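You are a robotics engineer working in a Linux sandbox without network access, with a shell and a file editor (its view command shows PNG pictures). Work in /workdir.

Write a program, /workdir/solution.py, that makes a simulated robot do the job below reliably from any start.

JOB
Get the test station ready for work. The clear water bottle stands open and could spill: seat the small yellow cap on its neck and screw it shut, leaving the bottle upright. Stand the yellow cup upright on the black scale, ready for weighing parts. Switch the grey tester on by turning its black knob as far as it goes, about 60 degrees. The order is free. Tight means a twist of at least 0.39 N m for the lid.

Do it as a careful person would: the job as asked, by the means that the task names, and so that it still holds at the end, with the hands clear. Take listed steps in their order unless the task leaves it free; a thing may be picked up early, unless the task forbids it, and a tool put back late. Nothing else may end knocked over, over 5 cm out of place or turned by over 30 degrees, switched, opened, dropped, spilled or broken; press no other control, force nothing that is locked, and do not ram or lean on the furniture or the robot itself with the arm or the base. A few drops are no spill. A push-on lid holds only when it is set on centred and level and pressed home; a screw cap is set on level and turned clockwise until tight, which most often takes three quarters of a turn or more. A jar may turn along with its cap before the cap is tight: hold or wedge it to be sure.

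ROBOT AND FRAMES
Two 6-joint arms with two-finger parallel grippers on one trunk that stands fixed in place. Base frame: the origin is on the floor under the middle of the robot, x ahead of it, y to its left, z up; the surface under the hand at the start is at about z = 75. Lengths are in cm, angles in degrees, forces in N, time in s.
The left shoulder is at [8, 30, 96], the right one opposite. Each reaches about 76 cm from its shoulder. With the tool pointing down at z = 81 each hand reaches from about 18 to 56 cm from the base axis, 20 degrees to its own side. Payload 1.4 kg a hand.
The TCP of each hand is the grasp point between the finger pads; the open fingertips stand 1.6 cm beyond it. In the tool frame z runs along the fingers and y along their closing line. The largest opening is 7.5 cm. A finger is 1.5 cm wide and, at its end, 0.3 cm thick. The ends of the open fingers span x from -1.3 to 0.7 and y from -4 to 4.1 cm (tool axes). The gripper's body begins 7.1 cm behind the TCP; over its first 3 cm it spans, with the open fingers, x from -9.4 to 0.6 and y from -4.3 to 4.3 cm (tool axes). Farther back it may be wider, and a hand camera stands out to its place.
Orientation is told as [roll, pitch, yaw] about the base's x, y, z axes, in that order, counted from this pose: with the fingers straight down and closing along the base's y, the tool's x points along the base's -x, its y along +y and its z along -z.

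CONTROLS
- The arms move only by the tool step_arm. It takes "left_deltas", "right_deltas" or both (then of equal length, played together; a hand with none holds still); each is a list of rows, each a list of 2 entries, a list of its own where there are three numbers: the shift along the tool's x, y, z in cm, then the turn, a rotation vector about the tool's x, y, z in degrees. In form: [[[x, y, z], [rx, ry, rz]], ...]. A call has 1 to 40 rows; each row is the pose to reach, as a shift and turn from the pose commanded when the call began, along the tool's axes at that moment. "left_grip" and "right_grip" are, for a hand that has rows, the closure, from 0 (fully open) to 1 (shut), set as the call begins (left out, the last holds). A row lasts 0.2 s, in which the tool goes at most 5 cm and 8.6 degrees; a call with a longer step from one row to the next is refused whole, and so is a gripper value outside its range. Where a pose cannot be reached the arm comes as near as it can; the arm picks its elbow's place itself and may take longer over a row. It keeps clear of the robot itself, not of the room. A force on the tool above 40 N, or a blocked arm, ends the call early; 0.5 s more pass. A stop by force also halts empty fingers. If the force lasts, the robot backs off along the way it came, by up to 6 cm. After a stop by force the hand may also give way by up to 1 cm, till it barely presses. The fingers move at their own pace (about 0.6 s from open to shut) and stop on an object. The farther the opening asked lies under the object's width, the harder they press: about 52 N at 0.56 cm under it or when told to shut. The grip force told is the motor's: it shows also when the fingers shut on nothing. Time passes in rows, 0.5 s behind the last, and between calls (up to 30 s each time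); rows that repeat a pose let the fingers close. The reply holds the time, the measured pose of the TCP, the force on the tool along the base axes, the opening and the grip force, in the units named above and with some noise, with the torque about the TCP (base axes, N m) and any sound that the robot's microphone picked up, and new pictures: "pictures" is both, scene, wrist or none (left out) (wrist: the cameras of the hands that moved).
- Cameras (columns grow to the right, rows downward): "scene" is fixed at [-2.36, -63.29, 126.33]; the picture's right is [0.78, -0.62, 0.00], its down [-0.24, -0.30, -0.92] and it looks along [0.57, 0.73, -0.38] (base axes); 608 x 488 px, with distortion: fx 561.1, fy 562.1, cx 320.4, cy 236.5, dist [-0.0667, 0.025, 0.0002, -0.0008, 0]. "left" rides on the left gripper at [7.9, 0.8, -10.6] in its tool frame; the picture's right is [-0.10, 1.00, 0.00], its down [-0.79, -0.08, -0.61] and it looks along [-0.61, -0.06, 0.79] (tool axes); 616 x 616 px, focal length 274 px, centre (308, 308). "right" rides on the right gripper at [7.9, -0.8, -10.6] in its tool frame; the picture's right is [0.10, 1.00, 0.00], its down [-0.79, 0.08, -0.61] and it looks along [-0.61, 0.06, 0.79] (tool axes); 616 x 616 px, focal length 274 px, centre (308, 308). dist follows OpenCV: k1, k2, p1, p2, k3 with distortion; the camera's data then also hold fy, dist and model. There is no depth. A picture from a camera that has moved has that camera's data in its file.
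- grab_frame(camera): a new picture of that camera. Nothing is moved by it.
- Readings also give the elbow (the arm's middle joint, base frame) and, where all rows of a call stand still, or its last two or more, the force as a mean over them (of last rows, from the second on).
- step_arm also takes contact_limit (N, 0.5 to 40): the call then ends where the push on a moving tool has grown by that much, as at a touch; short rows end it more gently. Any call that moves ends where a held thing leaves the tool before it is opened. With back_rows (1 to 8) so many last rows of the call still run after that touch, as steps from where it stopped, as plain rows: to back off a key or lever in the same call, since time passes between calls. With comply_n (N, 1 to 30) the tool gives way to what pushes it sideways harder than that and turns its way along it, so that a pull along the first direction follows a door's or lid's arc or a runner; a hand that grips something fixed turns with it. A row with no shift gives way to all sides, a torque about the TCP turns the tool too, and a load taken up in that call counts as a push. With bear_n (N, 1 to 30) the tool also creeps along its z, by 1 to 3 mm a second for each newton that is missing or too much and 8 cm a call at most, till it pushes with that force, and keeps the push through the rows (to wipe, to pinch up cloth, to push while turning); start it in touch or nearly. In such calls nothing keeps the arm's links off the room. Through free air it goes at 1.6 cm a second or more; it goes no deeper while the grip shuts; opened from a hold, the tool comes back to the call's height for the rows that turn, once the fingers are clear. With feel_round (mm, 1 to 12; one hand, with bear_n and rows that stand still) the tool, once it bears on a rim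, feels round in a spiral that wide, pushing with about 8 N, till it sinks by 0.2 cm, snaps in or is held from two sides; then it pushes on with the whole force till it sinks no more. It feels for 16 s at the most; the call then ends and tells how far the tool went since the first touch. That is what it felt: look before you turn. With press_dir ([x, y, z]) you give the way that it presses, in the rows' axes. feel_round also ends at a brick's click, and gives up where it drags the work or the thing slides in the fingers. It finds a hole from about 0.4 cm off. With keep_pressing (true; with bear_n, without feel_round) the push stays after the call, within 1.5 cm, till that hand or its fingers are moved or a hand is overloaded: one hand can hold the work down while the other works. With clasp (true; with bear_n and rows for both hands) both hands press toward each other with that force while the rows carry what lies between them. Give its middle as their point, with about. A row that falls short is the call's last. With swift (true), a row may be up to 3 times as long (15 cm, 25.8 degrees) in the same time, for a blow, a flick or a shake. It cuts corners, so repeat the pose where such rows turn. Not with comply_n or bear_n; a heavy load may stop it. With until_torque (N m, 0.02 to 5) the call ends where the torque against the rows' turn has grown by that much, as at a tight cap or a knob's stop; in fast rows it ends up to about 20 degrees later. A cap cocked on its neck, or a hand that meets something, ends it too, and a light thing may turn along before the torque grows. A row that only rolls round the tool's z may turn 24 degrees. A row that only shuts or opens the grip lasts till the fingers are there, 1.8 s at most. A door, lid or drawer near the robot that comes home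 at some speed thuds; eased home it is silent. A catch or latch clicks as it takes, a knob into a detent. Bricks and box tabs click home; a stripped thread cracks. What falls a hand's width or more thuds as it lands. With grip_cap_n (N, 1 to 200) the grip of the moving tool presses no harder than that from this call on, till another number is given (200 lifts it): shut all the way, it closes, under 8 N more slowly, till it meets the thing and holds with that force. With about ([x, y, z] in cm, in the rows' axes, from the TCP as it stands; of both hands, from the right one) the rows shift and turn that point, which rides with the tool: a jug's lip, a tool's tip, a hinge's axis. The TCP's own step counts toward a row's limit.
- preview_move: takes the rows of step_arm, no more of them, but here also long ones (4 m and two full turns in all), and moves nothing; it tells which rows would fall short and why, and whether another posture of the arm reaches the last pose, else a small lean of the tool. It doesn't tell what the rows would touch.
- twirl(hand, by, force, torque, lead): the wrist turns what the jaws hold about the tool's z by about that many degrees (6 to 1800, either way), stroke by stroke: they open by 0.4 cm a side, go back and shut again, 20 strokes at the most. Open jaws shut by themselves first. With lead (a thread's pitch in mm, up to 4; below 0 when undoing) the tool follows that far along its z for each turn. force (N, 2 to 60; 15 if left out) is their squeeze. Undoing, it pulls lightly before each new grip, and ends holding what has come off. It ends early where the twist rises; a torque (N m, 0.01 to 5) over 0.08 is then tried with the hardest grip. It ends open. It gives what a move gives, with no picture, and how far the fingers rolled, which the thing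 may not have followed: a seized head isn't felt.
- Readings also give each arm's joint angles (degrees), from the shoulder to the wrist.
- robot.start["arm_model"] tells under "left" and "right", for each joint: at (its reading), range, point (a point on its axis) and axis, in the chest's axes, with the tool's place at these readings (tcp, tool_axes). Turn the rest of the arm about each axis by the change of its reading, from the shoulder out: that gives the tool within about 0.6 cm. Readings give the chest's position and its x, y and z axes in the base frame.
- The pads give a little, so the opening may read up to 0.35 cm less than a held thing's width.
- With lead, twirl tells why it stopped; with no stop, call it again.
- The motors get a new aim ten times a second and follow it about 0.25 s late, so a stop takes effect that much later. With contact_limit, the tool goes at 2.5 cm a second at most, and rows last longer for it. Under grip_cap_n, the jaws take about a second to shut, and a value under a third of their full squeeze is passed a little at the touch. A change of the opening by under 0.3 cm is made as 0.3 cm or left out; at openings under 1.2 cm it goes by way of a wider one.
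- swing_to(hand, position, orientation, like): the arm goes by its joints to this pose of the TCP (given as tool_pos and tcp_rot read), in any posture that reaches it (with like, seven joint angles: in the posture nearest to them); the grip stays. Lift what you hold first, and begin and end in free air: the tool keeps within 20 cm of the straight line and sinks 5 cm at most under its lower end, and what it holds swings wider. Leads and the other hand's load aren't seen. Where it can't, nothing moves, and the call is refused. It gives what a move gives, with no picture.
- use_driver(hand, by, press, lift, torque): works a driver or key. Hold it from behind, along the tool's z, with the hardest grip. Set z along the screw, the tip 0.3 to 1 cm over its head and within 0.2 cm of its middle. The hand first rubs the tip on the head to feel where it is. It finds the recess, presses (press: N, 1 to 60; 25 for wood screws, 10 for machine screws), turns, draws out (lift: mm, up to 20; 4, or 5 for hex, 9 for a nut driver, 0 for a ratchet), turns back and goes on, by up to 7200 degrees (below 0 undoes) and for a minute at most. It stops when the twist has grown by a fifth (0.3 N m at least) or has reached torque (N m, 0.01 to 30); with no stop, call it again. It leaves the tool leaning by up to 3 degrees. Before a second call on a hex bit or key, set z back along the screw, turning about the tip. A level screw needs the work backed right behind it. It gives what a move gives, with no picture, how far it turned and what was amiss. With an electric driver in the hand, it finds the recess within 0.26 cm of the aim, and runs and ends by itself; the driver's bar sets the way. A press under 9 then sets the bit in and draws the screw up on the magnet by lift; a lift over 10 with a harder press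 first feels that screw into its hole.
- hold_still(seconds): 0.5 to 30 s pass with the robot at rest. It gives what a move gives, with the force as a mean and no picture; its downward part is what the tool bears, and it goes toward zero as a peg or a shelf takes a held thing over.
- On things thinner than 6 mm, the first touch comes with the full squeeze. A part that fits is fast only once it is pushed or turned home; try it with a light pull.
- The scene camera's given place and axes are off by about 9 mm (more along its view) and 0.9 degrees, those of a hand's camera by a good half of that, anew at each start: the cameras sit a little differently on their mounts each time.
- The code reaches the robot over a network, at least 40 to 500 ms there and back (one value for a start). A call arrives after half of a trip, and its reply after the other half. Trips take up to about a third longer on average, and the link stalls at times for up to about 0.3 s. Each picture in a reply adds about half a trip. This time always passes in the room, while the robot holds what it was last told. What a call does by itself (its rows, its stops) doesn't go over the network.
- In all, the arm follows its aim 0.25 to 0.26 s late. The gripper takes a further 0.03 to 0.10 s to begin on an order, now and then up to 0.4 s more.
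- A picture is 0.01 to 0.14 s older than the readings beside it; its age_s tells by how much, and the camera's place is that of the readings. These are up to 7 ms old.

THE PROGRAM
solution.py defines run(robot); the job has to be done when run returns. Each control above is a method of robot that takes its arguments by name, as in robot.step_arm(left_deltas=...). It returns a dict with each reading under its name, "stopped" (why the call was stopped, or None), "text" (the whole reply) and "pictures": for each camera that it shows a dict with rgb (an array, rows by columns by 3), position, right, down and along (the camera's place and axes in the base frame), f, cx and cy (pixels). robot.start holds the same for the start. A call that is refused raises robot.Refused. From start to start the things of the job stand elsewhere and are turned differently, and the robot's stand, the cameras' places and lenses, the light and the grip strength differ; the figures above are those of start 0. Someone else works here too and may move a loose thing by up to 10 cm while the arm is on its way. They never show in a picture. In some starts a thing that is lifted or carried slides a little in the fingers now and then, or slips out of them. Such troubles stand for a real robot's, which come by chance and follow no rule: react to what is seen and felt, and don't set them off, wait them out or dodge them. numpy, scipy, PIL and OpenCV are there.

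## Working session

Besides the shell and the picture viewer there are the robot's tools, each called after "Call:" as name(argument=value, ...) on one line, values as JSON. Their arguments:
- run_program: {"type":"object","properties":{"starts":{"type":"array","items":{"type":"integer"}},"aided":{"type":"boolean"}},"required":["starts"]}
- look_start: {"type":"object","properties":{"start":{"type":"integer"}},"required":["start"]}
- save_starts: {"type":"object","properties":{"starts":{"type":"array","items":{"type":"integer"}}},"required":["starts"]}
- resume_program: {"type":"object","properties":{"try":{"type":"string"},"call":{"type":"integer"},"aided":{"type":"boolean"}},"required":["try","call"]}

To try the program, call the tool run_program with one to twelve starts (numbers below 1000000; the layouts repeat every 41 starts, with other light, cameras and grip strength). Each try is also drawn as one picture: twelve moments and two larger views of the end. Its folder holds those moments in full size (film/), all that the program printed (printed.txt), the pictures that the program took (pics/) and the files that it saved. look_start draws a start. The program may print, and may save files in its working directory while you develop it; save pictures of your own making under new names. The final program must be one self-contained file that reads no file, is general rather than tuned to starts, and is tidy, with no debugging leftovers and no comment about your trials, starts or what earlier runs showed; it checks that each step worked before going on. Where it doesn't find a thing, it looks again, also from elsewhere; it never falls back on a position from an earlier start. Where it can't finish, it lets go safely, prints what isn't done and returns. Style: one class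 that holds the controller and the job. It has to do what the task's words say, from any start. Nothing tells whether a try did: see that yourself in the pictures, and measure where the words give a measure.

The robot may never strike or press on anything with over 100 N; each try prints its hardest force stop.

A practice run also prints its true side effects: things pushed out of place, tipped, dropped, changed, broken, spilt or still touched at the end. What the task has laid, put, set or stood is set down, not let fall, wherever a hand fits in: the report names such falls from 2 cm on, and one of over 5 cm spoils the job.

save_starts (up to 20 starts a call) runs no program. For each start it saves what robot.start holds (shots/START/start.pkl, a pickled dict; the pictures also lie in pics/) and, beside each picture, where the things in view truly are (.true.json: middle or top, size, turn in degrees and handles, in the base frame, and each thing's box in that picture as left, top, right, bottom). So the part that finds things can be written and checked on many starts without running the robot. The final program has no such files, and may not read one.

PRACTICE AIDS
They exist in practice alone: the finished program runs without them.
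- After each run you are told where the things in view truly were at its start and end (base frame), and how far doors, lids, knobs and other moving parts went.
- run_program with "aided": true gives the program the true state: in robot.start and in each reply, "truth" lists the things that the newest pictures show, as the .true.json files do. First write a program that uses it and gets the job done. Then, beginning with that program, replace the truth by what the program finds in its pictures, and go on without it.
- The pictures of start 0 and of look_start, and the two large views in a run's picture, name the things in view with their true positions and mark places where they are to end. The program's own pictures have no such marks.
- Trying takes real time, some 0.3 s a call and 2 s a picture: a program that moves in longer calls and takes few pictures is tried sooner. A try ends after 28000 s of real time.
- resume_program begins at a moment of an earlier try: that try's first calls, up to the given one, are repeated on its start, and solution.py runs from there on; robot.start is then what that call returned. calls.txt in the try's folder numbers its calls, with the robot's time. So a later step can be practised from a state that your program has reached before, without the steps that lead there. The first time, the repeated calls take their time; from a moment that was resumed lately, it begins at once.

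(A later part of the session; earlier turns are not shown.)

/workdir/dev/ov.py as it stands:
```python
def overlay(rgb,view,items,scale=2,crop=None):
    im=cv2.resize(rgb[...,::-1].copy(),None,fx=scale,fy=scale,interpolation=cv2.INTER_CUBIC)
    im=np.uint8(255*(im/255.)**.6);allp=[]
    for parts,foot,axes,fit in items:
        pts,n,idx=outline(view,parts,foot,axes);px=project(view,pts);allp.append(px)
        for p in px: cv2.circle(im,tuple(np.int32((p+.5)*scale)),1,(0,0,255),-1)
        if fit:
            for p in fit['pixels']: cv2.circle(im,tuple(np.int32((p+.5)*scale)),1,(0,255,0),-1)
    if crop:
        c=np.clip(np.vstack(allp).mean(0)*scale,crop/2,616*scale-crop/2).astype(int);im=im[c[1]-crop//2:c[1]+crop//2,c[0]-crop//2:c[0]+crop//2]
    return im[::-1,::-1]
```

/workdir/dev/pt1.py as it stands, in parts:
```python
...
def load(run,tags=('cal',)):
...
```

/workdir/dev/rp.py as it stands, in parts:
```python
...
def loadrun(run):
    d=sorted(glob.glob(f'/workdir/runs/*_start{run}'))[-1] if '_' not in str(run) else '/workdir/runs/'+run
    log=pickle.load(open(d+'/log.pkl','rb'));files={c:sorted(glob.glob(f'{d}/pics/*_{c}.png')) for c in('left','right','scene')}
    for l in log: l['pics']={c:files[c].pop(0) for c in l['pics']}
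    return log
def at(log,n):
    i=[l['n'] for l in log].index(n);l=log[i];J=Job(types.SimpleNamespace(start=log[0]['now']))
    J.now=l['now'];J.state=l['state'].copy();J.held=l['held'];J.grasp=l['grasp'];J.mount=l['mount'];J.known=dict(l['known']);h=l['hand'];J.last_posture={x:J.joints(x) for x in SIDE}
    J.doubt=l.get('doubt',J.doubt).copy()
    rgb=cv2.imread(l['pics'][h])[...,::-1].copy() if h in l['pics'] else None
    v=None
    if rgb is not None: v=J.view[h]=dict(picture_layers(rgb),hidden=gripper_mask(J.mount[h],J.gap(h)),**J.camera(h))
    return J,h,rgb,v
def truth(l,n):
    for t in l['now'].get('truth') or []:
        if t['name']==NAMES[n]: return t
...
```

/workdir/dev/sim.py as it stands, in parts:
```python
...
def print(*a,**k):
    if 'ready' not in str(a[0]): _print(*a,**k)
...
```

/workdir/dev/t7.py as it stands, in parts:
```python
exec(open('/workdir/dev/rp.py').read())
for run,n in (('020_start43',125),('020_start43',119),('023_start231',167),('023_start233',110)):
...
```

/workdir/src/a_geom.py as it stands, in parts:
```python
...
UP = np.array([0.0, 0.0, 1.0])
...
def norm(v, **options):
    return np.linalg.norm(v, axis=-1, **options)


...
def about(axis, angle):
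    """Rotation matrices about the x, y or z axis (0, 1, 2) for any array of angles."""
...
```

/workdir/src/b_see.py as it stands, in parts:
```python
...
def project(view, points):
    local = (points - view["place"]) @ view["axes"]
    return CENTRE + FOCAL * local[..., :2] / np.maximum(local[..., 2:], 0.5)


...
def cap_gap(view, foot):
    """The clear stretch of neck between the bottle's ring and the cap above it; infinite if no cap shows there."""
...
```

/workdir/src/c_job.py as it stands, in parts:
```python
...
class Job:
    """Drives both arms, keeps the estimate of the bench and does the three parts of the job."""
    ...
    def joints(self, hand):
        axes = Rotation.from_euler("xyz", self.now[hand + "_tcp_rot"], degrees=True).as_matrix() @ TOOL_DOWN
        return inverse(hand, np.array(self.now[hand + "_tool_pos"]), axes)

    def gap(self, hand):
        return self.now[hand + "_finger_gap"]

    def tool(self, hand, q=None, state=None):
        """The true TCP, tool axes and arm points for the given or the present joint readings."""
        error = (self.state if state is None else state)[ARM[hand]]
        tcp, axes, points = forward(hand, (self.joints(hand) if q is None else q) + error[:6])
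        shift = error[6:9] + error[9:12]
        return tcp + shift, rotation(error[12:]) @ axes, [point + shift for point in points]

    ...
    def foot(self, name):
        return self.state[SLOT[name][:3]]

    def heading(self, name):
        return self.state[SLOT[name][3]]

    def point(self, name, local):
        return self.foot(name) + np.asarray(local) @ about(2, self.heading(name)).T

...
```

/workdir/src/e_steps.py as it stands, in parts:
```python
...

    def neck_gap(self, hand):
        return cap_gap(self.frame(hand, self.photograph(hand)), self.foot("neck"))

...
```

```bash
cd /workdir && cat > dev/knob.py <<'EOF'
exec(open('/workdir/dev/rp.py').read())
for d in sys.argv[1:]:
    log=pickle.load(open(f'/workdir/runs/{d}/log.pkl','rb'));J=Job(types.SimpleNamespace(start=log[0]['now']));print(d)
    for l in log[1:90]:
        h=l['hand'];J.now=l['now'];J.state=l['state'];q=J.joints(h);e=l['aim'][h]-q
        if J.gap(h)>0.1: continue
        p,R,_=J.tool(h);tip=(p+1.6*R[:,2]-J.point('tester',4*UP))@about(2,J.heading('tester'))
        t=truth(l,'tester')
        if norm(tip)<3.2 and abs(tip[1])<2.1 and tip[0]>-1.7: print(l['n'],'tip',tip,'e',e,'F',np.array(l['now'][h+'_ft_force'])@about(2,J.heading('tester')),[x for x in l['now']['text'].split('\n') if 'click' in x or 'sound' in x])
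EOF
python3 dev/knob.py 027_start234 027_start235 027_start231 027_start205
cat > /tmp/a.py <<'EOF'
exec(open('/workdir/dev/rp.py').read())
ims=[]
for run in ('027_start235','027_start234','027_start205','027_start231'):
    log=loadrun(run);ns=[int(l.split()[0]) for l in open(f'/workdir/runs/{run}/log.txt') if 'neck_gap' in l]
    for n in (ns[:4] if '235' in run else ns[:2]+ns[3:8:2]+ns[-1:] if '234' in run else ns[-2:]):
        J,h,rgb,v=at(log,n);g=cap_gap(v,J.foot('neck'))
        p=project(v,J.foot('neck')+20.6*UP).astype(int);x,y=np.clip(p-50,0,616-100)
        im=cv2.resize(rgb[y:y+100,x:x+100,::-1],None,fx=3,fy=3,interpolation=cv2.INTER_CUBIC)[::-1,::-1].copy()
        t=truth([l for l in log if l['n']==n][0],'cap')
        cv2.putText(im,f"{run[-3:]} {n} g{g:.2f} z{t['centre'][2] if t else 0} t{t.get('tilt') if t else 0}",(3,14),0,.5,(0,0,255),1);ims.append(im)
while len(ims)%4: ims.append(ims[0]*0)
cv2.imwrite('/tmp/k.png',np.vstack([np.hstack(ims[i:i+4]) for i in range(0,len(ims),4)]))
EOF
python3 /tmp/a.py
```

```text
027_start234
33 tip [-0.83  1.38  0.53] e [-0.3  -0.93  0.11 -0.25  0.07 -0.21] F [ 3.6   0.99 -3.7 ] []
34 tip [-0.7   0.79  0.2 ] e [-3.75 -0.52  0.04 -0.19 -4.39 -0.54] F [-0.77 10.5  -0.1 ] []
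43 tip [-0.74  1.51  0.74] e [-0.54 -1.07  0.29 -0.39  0.47 -0.4 ] F [ 1.1  1.1 -1.9] []
44 tip [-0.68  0.81  0.42] e [-4.33 -0.67 -0.1  -0.37 -5.78 -0.76] F [-1.98 11.8  -1.  ] []
54 tip [-0.84  1.29  0.41] e [-0.36 -1.    0.41 -0.61  0.45 -0.33] F [ 3.1  1.2 -2.1] []
55 tip [-0.77  0.56  0.07] e [-5.05 -0.4  -0.14 -0.18 -5.93 -0.66] F [-3.69 13.2  -0.3 ] []
64 tip [-0.77  1.54  1.02] e [-0.46 -1.08  0.22 -0.21  0.06 -0.27] F [ 4.2  1.8 -3.4] []
65 tip [-0.59 -0.08  1.42] e [-4.69 -0.18  0.06  1.11 -4.67 -0.47] F [-4.2 12.8  1. ] ['heard: click']
027_start235
38 tip [-0.86 -1.33 -1.15] e [ 0.14  0.72 -0.49 -0.1   0.46  0.34] F [-1.66 -6.99  2.  ] []
027_start231
41 tip [-0.73 -1.37 -0.94] e [ 0.25  1.3  -1.32  0.39 -0.26  0.29] F [-2.84 -8.44  2.4 ] []
42 tip [-1.64  0.19 -1.09] e [ 1.4   0.05 -1.28 -2.69  2.67  0.44] F [ 3.21  5.68 -1.8 ] ['heard: click']
027_start205
38 tip [-1.01 -1.09 -1.06] e [ 0.29  0.94 -0.77  0.1  -0.35  0.35] F [-2.6  -8.56  3.1 ] []
39 tip [-1.52  0.22 -0.97] e [ 1.29  0.16 -0.94 -4.36  2.58 -0.39] F [ 1.92 -4.03 -0.1 ] ['heard: click']
```

View /tmp/k.png

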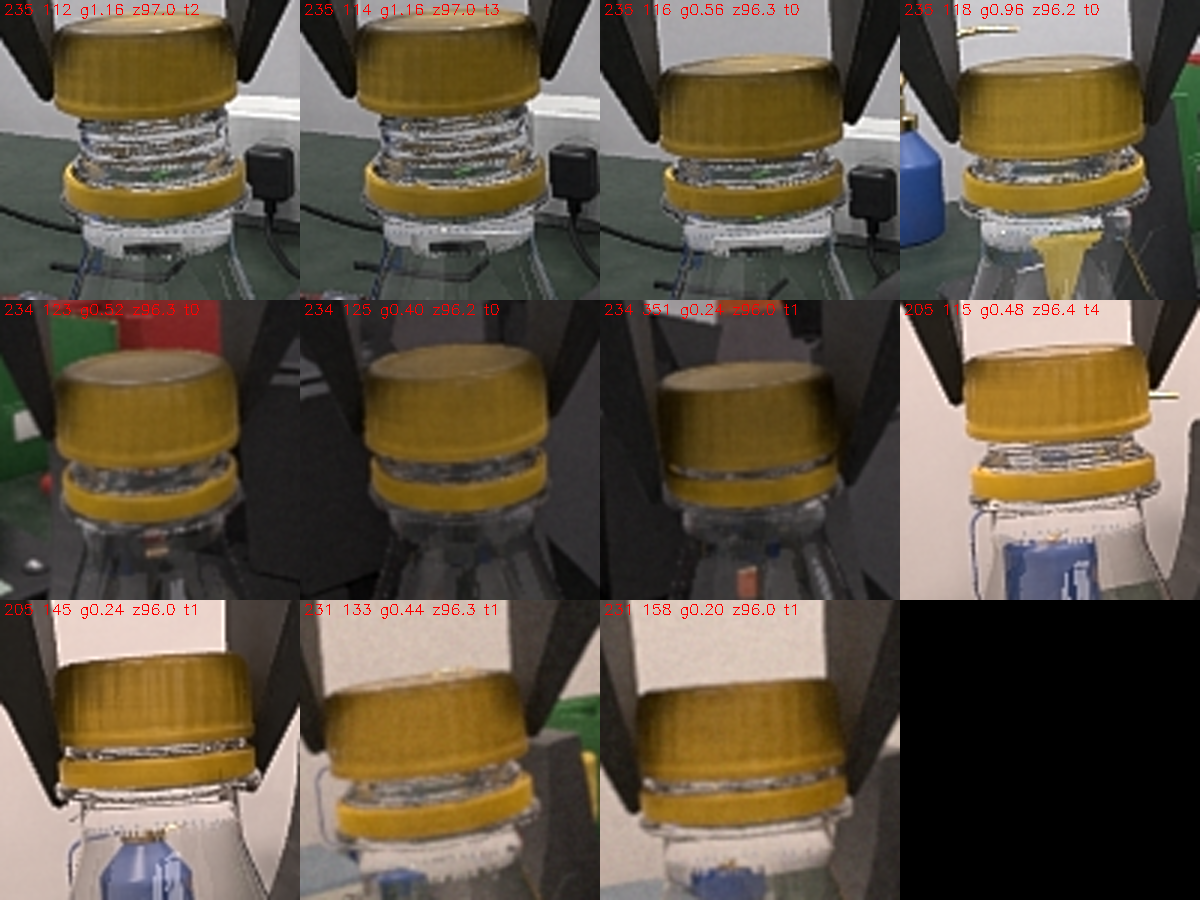

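```bash
cd /workdir; wc -l src/*.py; cat src/a_geom.py
```

```text
  182 src/a_geom.py
  323 src/b_see.py
  262 src/c_job.py
  285 src/d_move.py
  340 src/e_steps.py
 1392 total
"""Caps the water bottle, stands the cup on the scale and switches the tester on."""
import itertools

import cv2
import numpy as np
from scipy.ndimage import map_coordinates
from scipy.sparse.csgraph import dijkstra
from scipy.spatial.transform import Rotation

# Lengths are in cm, angles in degrees, forces in N.
SIDE = {"left": 1, "right": -1}
OTHER = {"left": "right", "right": "left"}
TABLE = 75.0
UP = np.array([0.0, 0.0, 1.0])

# An arm's joints in the order: base yaw, shoulder, elbow, wrist pitch, wrist yaw, roll.
UPPER_ARM, FOREARM, WRIST_LINK = 26.4, np.array([24.5, 0.0, 6.0]), 7.4
TCP_FROM_WRIST = np.array([4.4, 0.0, 16.63])
JOINT_LOW = np.array([-140.0, -80.0, 31.0, -85.0, -85.0, -114.0])
JOINT_HIGH = np.array([140.0, 112.0, 165.0, 85.0, 85.0, 114.0])
STIFFNESS = np.array([1.4, 1.4, 1.4, 0.6, 0.6, 0.6])  # N m for each degree that a joint is held back
TOOL_DOWN = np.diag([-1.0, 1.0, -1.0])
TOOL_ON_WRIST = np.array([[0.0, 0.0, 1.0], [0.0, 1.0, 0.0], [-1.0, 0.0, 0.0]])

# Spheres that fill the hand, as tool x, y, z and radius; a finger's y counts from its pad.
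FINGER = np.array(
    [(x, r, z, r) for z, r, xs in (
        (1.25, 0.35, (0.3, -0.6)), (0.1, 0.4, (0.3, -0.8, -1.9)), (-1.5, 0.55, (0.15, -1.8, -3.6)),
        (-3.2, 0.9, (-0.2, -2.7, -5.2)), (-5.3, 1.3, (-0.6, -3.0, -5.5, -8.1))) for x in xs])
HAND_BODY = np.array(
    [(x, y, -8.2, 1.7) for x in (-1.0, -4.4, -7.8) for y in (-2.8, 0.0, 2.8)]
    + [(-4.4, 0.0, z, 3.2) for z in (-11.5, -15.0, -18.0)]
    + [(8.0, 0.8, -10.9, 1.6), (5.0, 0.5, -12.0, 1.1), (2.0, 0.2, -12.5, 1.1)])


def norm(v, **options):
    return np.linalg.norm(v, axis=-1, **options)


def unit(v):
    return v / (norm(v, keepdims=True) + 1e-12)


def wrap(angle):
    return (angle + 180.0) % 360.0 - 180.0


def bearing(v):
    return np.degrees(np.arctan2(v[..., 1], v[..., 0]))


def about(axis, angle):
    """Rotation matrices about the x, y or z axis (0, 1, 2) for any array of angles."""
    angle = np.radians(angle)
    i, j = (axis + 1) % 3, (axis + 2) % 3
    out = np.zeros(np.shape(angle) + (3, 3))
    out[..., axis, axis] = 1.0
    out[..., i, i] = out[..., j, j] = np.cos(angle)
    out[..., j, i] = np.sin(angle)
    out[..., i, j] = -np.sin(angle)
    return out


def rotation(vector):
    return Rotation.from_rotvec(np.array(vector, float), degrees=True).as_matrix()


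def rotvec(matrix):
    return Rotation.from_matrix(matrix).as_rotvec(degrees=True)


def flip(matrix):
    return np.swapaxes(matrix, -1, -2)


def facing(heading, pitch, roll=0.0):
    """The tool leaning by pitch from straight down toward heading, rolled about its own z."""
    return about(2, heading) @ about(1, -np.asarray(pitch, float)) @ TOOL_DOWN @ about(2, roll)


def axes_of(poses):
    """A pose is the TCP's x, y, z with the tool's heading, pitch and roll."""
    return facing(poses[..., 3], poses[..., 4], poses[..., 5])


def pose_of(tcp, axes):
    heading, pitch = bearing(axes[:, 2]), np.degrees(np.arccos(np.clip(-axes[2, 2], -1, 1)))
    return np.r_[tcp, heading, pitch, bearing(facing(heading, pitch).T @ axes[:, 0])]


def posed(point, angles, tool_point=(0.0, 0.0, 0.0)):
    """The poses with these headings, pitches and rolls that put a point of the tool on a point in the room."""
    angles = np.asarray(angles, float)
    axes = facing(angles[..., 0], angles[..., 1], angles[..., 2])
    tcp = point - (axes @ np.asarray(tool_point)[..., None])[..., 0]
    return np.concatenate([tcp, np.broadcast_to(angles, tcp.shape)], -1)


def shifted(poses, shift):
    shift = np.asarray(shift, float)
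    return poses + np.concatenate([shift, np.zeros_like(shift)], -1)


def placed(grasp, foot, heading):
    """The poses with these headings in which a hand has this grasp of a round thing standing at foot."""
    heading = np.asarray(heading, float)
    tcp = foot + about(2, heading) @ grasp[:3]
    return np.concatenate([tcp, np.broadcast_to(grasp[3:] + heading[..., None] * [1, 0, 0], tcp.shape)], -1)


def grasp_of(pose, foot):
    """A grasp is the hand's pose as seen from the thing's foot, with the heading taken out."""
    return np.r_[(pose[:3] - foot) @ about(2, pose[3]), 0.0, pose[4:]]


def change(start, goal):
    step = goal - start
    return np.concatenate([step[..., :3], wrap(step[..., 3:])], -1)


def span(step):
    """The length of a change of pose, with four degrees for a centimetre."""
    return norm(step * [1, 1, 1, 0.25, 0.25, 0.25])


def arm_base(hand):
    return np.array([6.0, 30.0 * SIDE[hand], 96.0])


def forward(hand, q):
    """The TCP, the tool's axes and the points of the arm for any array of joint angles."""
    frame = about(2, q[..., 0])
    shoulder = arm_base(hand) + 2.0 * frame[..., 0]
    frame = frame @ about(1, q[..., 1])
    elbow = shoulder + UPPER_ARM * frame[..., 2]
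    frame = frame @ about(1, q[..., 2] - 90.0)
    knuckle = elbow + frame @ FOREARM
    frame = frame @ about(1, q[..., 3])
    wrist = knuckle + WRIST_LINK * frame[..., 0]
    axes = frame @ about(2, q[..., 4]) @ about(0, q[..., 5]) @ TOOL_ON_WRIST
    return wrist + axes @ TCP_FROM_WRIST, axes, (shoulder, elbow, knuckle, wrist, wrist + 4.5 * frame[..., 2])


def inverse(hand, tcp, axes):
    """Joint angles for any array of poses; beyond the arm's length the elbow comes out too straight."""
    wrist = tcp - axes @ TCP_FROM_WRIST - arm_base(hand)
    yaw = bearing(wrist)
    local = about(2, -yaw) @ axes @ TOOL_ON_WRIST.T
    dip = np.arctan2(-local[..., 2, 0], local[..., 0, 0])
    out = norm(wrist[..., :2]) - 2.0 - WRIST_LINK * np.cos(dip)
    rise = wrist[..., 2] + WRIST_LINK * np.sin(dip)
    fore = norm(FOREARM)
    cos_bend = np.clip((out ** 2 + rise ** 2 - UPPER_ARM ** 2 - fore ** 2) / (2 * UPPER_ARM * fore), -1, 1)
    bend = np.arccos(cos_bend)
    shoulder = np.degrees(np.arctan2(out, rise) - np.arctan2(fore * np.sin(bend), UPPER_ARM + fore * cos_bend))
    elbow = np.degrees(bend + np.arctan2(FOREARM[2], FOREARM[0]))
    return np.stack([yaw, shoulder, elbow, wrap(np.degrees(dip) - shoulder - elbow + 90.0),
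                     np.degrees(np.arcsin(np.clip(local[..., 1, 0], -1, 1))),
                     np.degrees(np.arctan2(-local[..., 1, 2], local[..., 1, 1]))], -1)


def joint_slack(q):
    return np.minimum(q - JOINT_LOW, JOINT_HIGH - q).min(-1)


def dead_band(q):
    """How far each joint trails its aim; the shoulder's friction grows with the arm's reach."""
    tcp, _, (shoulder, elbow, _, wrist, _) = forward("left", q)
    load = norm((elbow + 1.5 * wrist + 0.5 * tcp - 3 * shoulder)[:2]) / 150
    return np.array([0.18, max(0.45, 1.5 * load - 0.2), 0.5, 0.3, 0.32, 0.29])


def box_distance(points, origin, heading, low, high):
    local = (points - origin) @ about(2, heading)
    beyond = np.maximum(np.array(low) - local, local - np.array(high))
    return norm(np.maximum(beyond, 0)) + np.minimum(beyond.max(-1), 0)


def post_distance(points, foot, radius, height):
    beyond = np.stack([norm(points[..., :2] - foot[:2]) - radius, points[..., 2] - foot[2] - height], -1)
    return norm(np.maximum(beyond, 0)) + np.minimum(beyond.max(-1), 0)
```

```bash
cd /workdir; cat src/b_see.py
```

```text
# The left hand camera's nominal mount and the open gripper's edges that it sees (tool frame).
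# The right hand is the mirror image of the left.
FOCAL, CENTRE, PIXELS = 274.5, 307.5, 616
LENS_PLACE = np.array([8.0, 0.8, -10.63])
LENS_AXES = Rotation.from_matrix(
    [[-0.097, -0.787, -0.609], [0.995, -0.077, -0.060], [0.0, -0.612, 0.791]]).as_matrix()
GRIPPER_EDGES = np.array([
    [-0.35, -3.65, 1.42, -6.08, -4.03, -4.69], [0.72, -4.0, 1.31, 0.69, -4.48, -1.13],
    [0.71, -4.51, -1.3, 0.72, -6.2, -5.36], [0.7, -6.24, -5.47, 0.7, -6.26, -6.15],
    [0.11, -6.21, -6.26, -4.86, -6.2, -6.25], [-0.58, 3.73, 1.25, -4.69, 3.98, -3.28],
    [0.69, 4.11, 1.24, 0.71, 4.53, -1.15], [0.75, 4.59, -1.47, 0.72, 6.02, -4.88],
    [0.57, 6.2, -5.2, 0.58, 6.22, -6.92], [0.74, 6.3, -6.95, -3.32, 6.34, -6.92],
    [0.8, 0.95, -6.46, 0.79, 2.75, -6.45], [-0.07, 0.19, -6.46, 0.46, 0.27, -7.34],
    [0.07, -2.19, -7.11, 0.03, 0.39, -7.1], [-3.16, -3.66, -8.63, -9.25, -3.74, -8.59],
    [-1.79, 3.72, -8.63, -8.06, 3.72, -8.63], [0.61, -4.24, 1.7, 0.77, -3.88, 1.37],
    [0.3, 4.2, 2.16, 0.62, 4.05, 1.58]]).reshape(-1, 2, 3)

# Sizes of the things, from the middle of their foot. The tester's origin lies under its knob
# and the scale's under its middle; their x points away from the user.
CAP_RADIUS, CAP_HEIGHT = 1.55, 1.35
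CUP_FOOT, CUP_RIM, CUP_HEIGHT = 2.88, 3.69, 10.1
BOTTLE_RADIUS, BOTTLE_HEIGHT = 3.25, 21.3
RING_RADIUS, RING_FOOT, RING_TOP = 1.53, 19.95, 20.3
SCALE_HEIGHT, PAN_MIDDLE = 1.8, np.array([1.9, 0.0, 1.8])
KNOB_HEIGHT = 4.0
YELLOW, BRIGHT, DARK, ANY = range(4)


def lathe(*profile):
    """Points of a body of revolution, from pairs of radius and height."""
    turn = np.linspace(0, 2 * np.pi, 72, endpoint=False)
    return np.vstack([np.c_[r * np.cos(turn), r * np.sin(turn), np.full(72, z)] for r, z in profile])


def block(xs, ys, zs):
    return np.array(list(itertools.product(xs, ys, zs)), float)


def part(points, contrast, count, least, keep="all", halo=0.0):
    """A convex piece whose outline shows by a contrast at the least share of so many points.

    keep tells which stretch of the outline counts, halo by how many pixels blur widens it.
    """
    return {"points": points, "contrast": contrast, "count": count, "least": least, "keep": keep, "halo": halo}


RING = lathe((RING_RADIUS, RING_FOOT), (RING_RADIUS, RING_TOP))
SHAPES = {
    "tester": [part(block((-6.7, -2.29), (-1.88, 3.72), (0.89,)), YELLOW, 20, 0.75),
               part(block((-6.7, -2.29), (4.69, 10.32), (0.89,)), YELLOW, 20, 0.75),
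               part(block((0.12,), (-3.4, 11.82), (0.97, 7.3)), BRIGHT, 32, 0.65, "front"),
               part(lathe((1.16, 0.0))[:, ::-1] + [-0.03, 0.0, KNOB_HEIGHT], DARK, 12, 0.0, "front")],
    "scale": [part(block((-9.8, -7.4), (-3.0, 3.0), (1.9,)), BRIGHT, 24, 0.8, halo=0.35),
              part(np.vstack([lathe((2.0, 1.72)) + corner for corner in block((-8.92, 8.92), (-6.45, 6.45), (0.0,))]),
                   ANY, 40, 0.6, halo=0.35)],
    "cup": [part(lathe((2.63, 0.0), (CUP_FOOT, 0.25), (CUP_RIM, CUP_HEIGHT)), YELLOW, 60, 0.82, halo=0.25)],
    "bottle": [part(RING, YELLOW, 48, 0.8, "collar", halo=1.0),
               part(lathe((BOTTLE_RADIUS, 6.9), (BOTTLE_RADIUS, 11.3)), ANY, 64, 0.55, "sides", halo=0.2),
               part(lathe((BOTTLE_RADIUS, 6.78)), ANY, 24, 0.4, "near")],
    "neck": [part(RING, YELLOW, 64, 0.75, "collar", halo=0.5)],
    "cap": [part(lathe((CAP_RADIUS, 0.0), (CAP_RADIUS, 1.23), (1.45, CAP_HEIGHT)), YELLOW, 40, 0.9)],
}


def project(view, points):
    local = (points - view["place"]) @ view["axes"]
    return CENTRE + FOCAL * local[..., :2] / np.maximum(local[..., 2:], 0.5)


def cast(view, pixels, height):
    """Where the rays through these pixels meet a level plane (far off if they never do)."""
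    rays = np.concatenate([(pixels - CENTRE) / FOCAL, np.ones(pixels.shape[:-1] + (1,))], -1) @ view["axes"].T
    reach = (height - view["place"][2]) / np.where(rays[..., 2:] == 0, 1e-9, rays[..., 2:])
    return view["place"] + rays * np.where(reach > 0, reach, 1e4)


def sample(image, pixels, order=1):
    return map_coordinates(image, [pixels[..., 1], pixels[..., 0]], order=order, mode="nearest")


def in_sight(view, pixels):
    inside = np.all((pixels > 3) & (pixels < PIXELS - 4), -1)
    return inside & (sample(view["hidden"], pixels, 0) == 0)


def peak_offsets(response, offsets):
    """The strength and the sub-pixel place of the highest peak in each row."""
    top = response.max(1, keepdims=True)
    near = abs(offsets - offsets[response.argmax(1)][:, None]) < 2
    weight = np.maximum(response - 0.7 * top, 0) * near
    return top[:, 0], weight @ offsets / (weight.sum(1) + 1e-9)


def fit_mount(hand, images):
    """The place and axes of a hand's camera in its tool frame, from the gripper's own edges."""
    tensor = 0.0
    for image in images:
        level = cv2.GaussianBlur(np.log(np.float32(image[:, ::SIDE[hand]]) + 12), (0, 0), 0.8)
        gx, gy = cv2.Sobel(level, -1, 1, 0) / 8, cv2.Sobel(level, -1, 0, 1) / 8
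        terms = np.dstack([(gx * gx).sum(2), (gx * gy).sum(2), (gy * gy).sum(2)])
        size = np.sqrt(terms[..., :1] + terms[..., 2:] + 1e-9)
        tensor = tensor + terms / (size * (0.06 + size)) / len(images)

    def strength(field, pixels, normal, order):
        xx, xy, yy = (sample(field[..., k], pixels, order) for k in range(3))
        return xx * normal[..., 0] ** 2 + 2 * xy * normal[..., 0] * normal[..., 1] + yy * normal[..., 1] ** 2

    counts = [8] * 15 + [2, 2]
    edges = np.repeat(GRIPPER_EDGES, counts, 0)
    along = np.concatenate([(np.arange(n) + 0.5) / n for n in counts])[:, None]
    points = edges[:, 0] + along * (edges[:, 1] - edges[:, 0])
    view = {"place": LENS_PLACE, "axes": LENS_AXES}
    normal = unit(project(view, edges[:, 1]) - project(view, edges[:, 0]))[:, ::-1] * [1, -1]
    shifts = block(*[np.arange(-1.95, 2, 0.15)] * 3)
    shifts = shifts[norm(shifts) < 2.2]
    score = strength(cv2.GaussianBlur(tensor, (0, 0), 2.5), project(view, points - shifts[:, None]), normal, 0)
    error = np.r_[0.0, 0.0, 0.0, shifts[score.mean(1).argmax()]]

    def seen(e):
        return project({"place": LENS_PLACE + e[3:], "axes": rotation(e[:3]) @ LENS_AXES}, points)

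    for width in (7, 5, 3, 2, 2):
        offsets = np.arange(-width, width + 0.1, 0.25)
        pixels = seen(error)
        top, gap = peak_offsets(
            strength(tensor, pixels[:, None] + offsets[:, None] * normal[:, None], normal[:, None], 1), offsets)
        slope = np.stack([((seen(error + step) - pixels) * normal).sum(1) for step in np.eye(6) * 1e-3], 1) * 1e3
        change = np.zeros(6)
        for _ in range(5):
            weight = (top > 0.2) / (1 + ((gap - slope @ change) * 5 / width) ** 2)
            change = np.linalg.solve(slope.T * weight @ slope + np.eye(6), slope.T * weight @ gap - error)
        error += change
    mirror = np.array([1.0, SIDE[hand], 1.0])
    axes = mirror[:, None] * (rotation(error[:3]) @ LENS_AXES) * [SIDE[hand], 1.0, 1.0]
    return mirror * (LENS_PLACE + error[3:]), axes


def gripper_mask(mount, gap):
    """The pixels that the hand's own fingers and body hide."""
    finger = np.array([[0.8, -0.1, 1.7], [-0.8, -0.1, 1.7], [0.8, 0.5, 1.7], [0.8, 1.0, -1.2], [0.8, 2.7, -5.3],
                       [0.8, 2.7, -7.0], [0.8, -0.1, -7.0], [-9.4, -0.1, -6.0], [-9.4, 2.7, -7.0]])
    bodies = [(finger + [0, gap / 2, 0]) * [1, side, 1] for side in (-1, 1)]
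    bodies.append(block((0.9, -9.4), (-4.4, 4.4), (-6.3, -12.5)))
    mask = np.zeros((PIXELS, PIXELS), np.uint8)
    for body in bodies:
        pixels = project({"place": mount[0], "axes": mount[1]}, body)
        cv2.fillConvexPoly(mask, cv2.convexHull(np.int32(pixels)), 1)
    return cv2.dilate(mask, np.ones((5, 5)))


def picture_layers(rgb):
    """The colours and the layers in which the things stand out."""
    colour = cv2.GaussianBlur(np.float32(rgb), (0, 0), 0.7)
    grey = colour.mean(2)
    yellow = colour[..., :2].min(2) - colour[..., 2]
    return {"colour": colour, "grey": grey, "yellowness": yellow / (grey + 15),
            "layers": (yellow, grey + colour[..., 0] - colour[..., 2], -grey)}


def outline(view, parts, foot, axes):
    """Points along the outlines of a thing's parts, with their outward normals and part numbers."""
    found = []
    toward = view["place"] - foot
    for index, piece in enumerate(parts):
        points = foot + piece["points"] @ axes.T
        if ((points - view["place"]) @ view["axes"][:, 2]).min() < 2:
            continue
        if piece["keep"] == "front" and unit(toward) @ axes[:, 0] > -0.3:
            continue
        if piece["keep"] == "collar" and unit(view["place"] - points.mean(0)) @ axes[:, 2] < -0.15:
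            continue
        corners = points[cv2.convexHull(np.float32(project(view, points)), returnPoints=False)[:, 0]]
        corners = np.vstack([corners, corners[:1]])
        sides = np.diff(project(view, corners), axis=0)
        run = np.r_[0, np.cumsum(norm(sides))]
        at = (np.arange(piece["count"]) + 0.5) * run[-1] / piece["count"]
        k = np.clip(np.searchsorted(run, at) - 1, 0, len(sides) - 1)
        chord = corners[k + 1] - corners[k]
        spots = corners[k] + ((at - run[k]) / (norm(sides)[k] + 1e-9))[:, None] * chord
        keep = np.ones(len(spots), bool)
        if piece["keep"] in ("near", "collar"):
            keep = ((spots - foot) @ axes)[:, :2] @ unit((toward @ axes)[:2]) > -0.2
        elif piece["keep"] == "sides":
            keep = abs(unit(chord) @ axes[:, 2]) > 0.9
        found.append((spots[keep], unit(sides[k])[keep, ::-1] * [1, -1], np.full(keep.sum(), index)))
    if not found:
        return np.zeros((0, 3)), np.zeros((0, 2)), np.zeros(0, int)
    return tuple(np.concatenate(column) for column in zip(*found))


def contrast(view, kinds, inner, outer, order):
    """How well each pair of pixels shows the kind of edge that is looked for there."""
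    out = np.zeros(inner.shape[:-1])
    for kind in set(kinds):
        rows = kinds == kind
        layers = view["layers"][kind:kind + 1] or [view["colour"][..., k] for k in range(3)]
        steps = np.stack([sample(one, inner[rows], order) - sample(one, outer[rows], order) for one in layers], -1)
        out[rows] = steps[..., 0] if kind != ANY else 0.6 * norm(steps) + 2 * abs(steps[..., 1] - steps[..., 0])
    return out


def pixel_slope(view, points, normal):
    """How far each point's image moves along its normal for a shift of the point."""
    local = (points - view["place"]) @ view["axes"]
    slope = np.c_[normal, -(normal * local[:, :2]).sum(1) / local[:, 2]] * FOCAL / local[:, 2:]
    return slope @ view["axes"].T


def fit_shape(view, parts, foot, axes, spread=1.2, give=(3.0, 3.0, 6.0)):
    """Moves a thing's outline onto the picture's edges; give is how readily it turns about x, y, z."""
    points, normal, index = outline(view, parts, foot, axes)
    if in_sight(view, project(view, points)).sum() < 10:
        return None
    contrasts, halos = (np.array([piece[key] for piece in parts]) for key in ("contrast", "halo"))
    ray = points.mean(0) - view["place"]
    across = unit(np.cross(ray, view["axes"][:, 1]))
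    grid = np.linspace(-spread, spread, 11)
    shifts = block(grid, grid, grid[1::2] * 2) @ np.array([across, np.cross(unit(ray), across), unit(ray)])
    pixels = project(view, points[:, None] + shifts)
    reach = np.clip(0.12 * spread * FOCAL / norm(ray), 1.5, 4.0) * normal[:, None]
    score = np.clip(contrast(view, contrasts[index], pixels - reach, pixels + reach, 0), 0, 40)
    score = np.where(in_sight(view, pixels), score, 10).mean(0) - 0.3 * norm(shifts) / spread
    foot, first_axes = foot + shifts[score.argmax()], axes
    stiffness = np.diag(np.r_[1 / np.radians(give), 0.5, 0.5, 0.5] ** 2) * 0.25
    for width in (5.0, 4.0, 3.0, 2.0, 2.0):
        points, normal, index = outline(view, parts, foot, axes)
        pixels = project(view, points)
        shown = in_sight(view, pixels)
        if shown.sum() < 10:
            return None
        offsets = np.arange(-width, width + 0.1, 0.25)
        line = pixels[:, None] + offsets[:, None] * normal[:, None]
        top, gap = peak_offsets(
            contrast(view, contrasts[index], line - normal[:, None], line + normal[:, None], 1), offsets)
        sharp = shown & (top > 5 + 0.08 * sample(view["grey"], pixels)) & (abs(gap) < width - 0.4)
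        gap, middle = gap - halos[index], points.mean(0)
        slope = pixel_slope(view, points, normal)
        slope = np.c_[np.cross(points - middle, slope), slope]
        turned, change = np.r_[np.radians(rotvec(axes @ first_axes.T)), 0, 0, 0], np.zeros(6)
        for _ in range(5):
            weight = sharp / (1 + ((gap - slope @ change) * 3.5 / width) ** 2)
            change = np.linalg.solve(slope.T * weight @ slope + stiffness, slope.T * weight @ gap - stiffness @ turned)
        turn = rotation(np.degrees(change[:3]))
        foot, axes = middle + turn @ (foot - middle) + change[3:], turn @ axes
    good = sharp & (abs(gap - slope @ change) < 0.7 + 8.0 / norm(ray))
    tally = [np.bincount(index[rows], minlength=len(parts)) for rows in (good, shown, slice(None))]
    points = middle + (points - middle) @ turn.T + change[3:]
    return {"foot": foot, "axes": axes, "support": tally[0] / np.maximum(tally[1], 1),
            "shown": tally[1] / np.maximum(tally[2], 1), "range": norm(ray),
            "points": ((points - foot) @ axes)[good], "pixels": (pixels + gap[:, None] * normal)[good],
            "normal": normal[good], "part": index[good]}


def blobs(view, mask, least=12):
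    """The outer contours of a mask's patches, away from the gripper."""
    contours = cv2.findContours(np.uint8(mask & (view["hidden"] == 0)), cv2.RETR_EXTERNAL, cv2.CHAIN_APPROX_NONE)[0]
    return [np.float64(cv2.convexHull(c)[:, 0]) for c in contours if len(c) >= least]


def area(polygon):
    return cv2.contourArea(cv2.convexHull(np.float32(polygon)))


def round_guesses(view, name):
    """Feet at which the cap, the cup or the bottle's ring would make one of the yellow patches."""
    body = SHAPES[name][0]["points"]
    for patch in blobs(view, view["yellowness"] > 0.3):
        foot = cast(view, (patch.min(0) + patch.max(0)) / 2, TABLE + body[:, 2].mean()) * [1, 1, 0] + TABLE * UP
        if norm(foot - view["place"]) < 75:
            ratio = area(patch) / (area(project(view, foot + body)) + 1)
            if (0.12 if name == "bottle" else 0.45) < ratio < 1.8:
                yield foot, 0.0


def flat_guesses(view, mask, points):
    """Feet and headings at which a level rectangle of a thing would make one of the mask's patches."""
    width, length = np.ptp(points[:, :2], axis=0)
    for patch in blobs(view, mask, 24):
        flat = cast(view, patch, TABLE + points[0, 2])[:, :2]
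        middle, size, angle = cv2.minAreaRect(np.float32(flat))
        sized = 0.7 < max(size) / length < 1.4 and 0.6 < min(size) / width < 1.5
        if sized and area(flat) > 0.7 * np.prod(size) and norm(middle - view["place"][:2]) < 70:
            outward = bearing(np.array(middle))
            heading = outward + (angle + 90 * (size[0] > size[1]) - outward + 90) % 180 - 90
            yield np.r_[middle, TABLE] - about(2, heading) @ points.mean(0) * [1, 1, 0], heading


def guesses(view, name):
    """Rough feet and headings at which the picture may show this thing."""
    if name == "tester":
        pads = [piece["points"] for piece in SHAPES[name][:2]]
        yellow = np.uint8(view["yellowness"] > 0.25)
        yield from flat_guesses(view, cv2.morphologyEx(yellow, cv2.MORPH_CLOSE, np.ones((9, 9))) > 0, np.vstack(pads))
        for pad in pads:
            yield from flat_guesses(view, yellow > 0, pad)
    elif name == "scale":
        around = cv2.medianBlur(np.uint8(view["grey"]), 61)
        lit = cv2.morphologyEx(np.uint8(view["grey"] > 1.45 * around + 12), cv2.MORPH_CLOSE, np.ones((3, 3)))
        yield from flat_guesses(view, lit > 0, SHAPES[name][0]["points"])
    elif name != "neck":
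        yield from round_guesses(view, name)


def trust(name, fit):
    """2 where the edges show a thing beyond doubt, 1 where they only bear out what was expected, else 0."""
    if fit is None:
        return 0
    shown, least = fit["shown"], np.array([piece["least"] for piece in SHAPES[name]])
    spare = np.where(shown < 0.3, 1.0, fit["support"] - least).min()
    partly = shown[0] > 0.55 or shown[1] > 0.85 if name == "bottle" else shown.max() > 0.4
    return 2 if shown[:2].min() > 0.55 and spare >= 0 else int(partly and spare >= -0.1)


def cap_gap(view, foot):
    """The clear stretch of neck between the bottle's ring and the cap above it; infinite if no cap shows there."""
    step, ring, cap = 0.04, 10, 20
    front = about(2, np.arange(-14.0, 15, 7)) @ unit((view["place"] - foot) * [1, 1, 0]) * CAP_RADIUS
    pixels = project(view, foot + front[:, None] + np.outer(np.arange(19.4, 24.0, step), UP))
    yellow = np.median(sample(view["yellowness"], pixels), 0)
    shown = yellow > max(0.25, 0.6 * np.percentile(yellow, 90))
    solid = np.flatnonzero(np.convolve(shown[shown.argmax() + ring:], np.ones(cap))[cap - 1:] == cap)
    return solid[0] * step if len(solid) and shown.argmax() < 3 * ring else np.inf
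```

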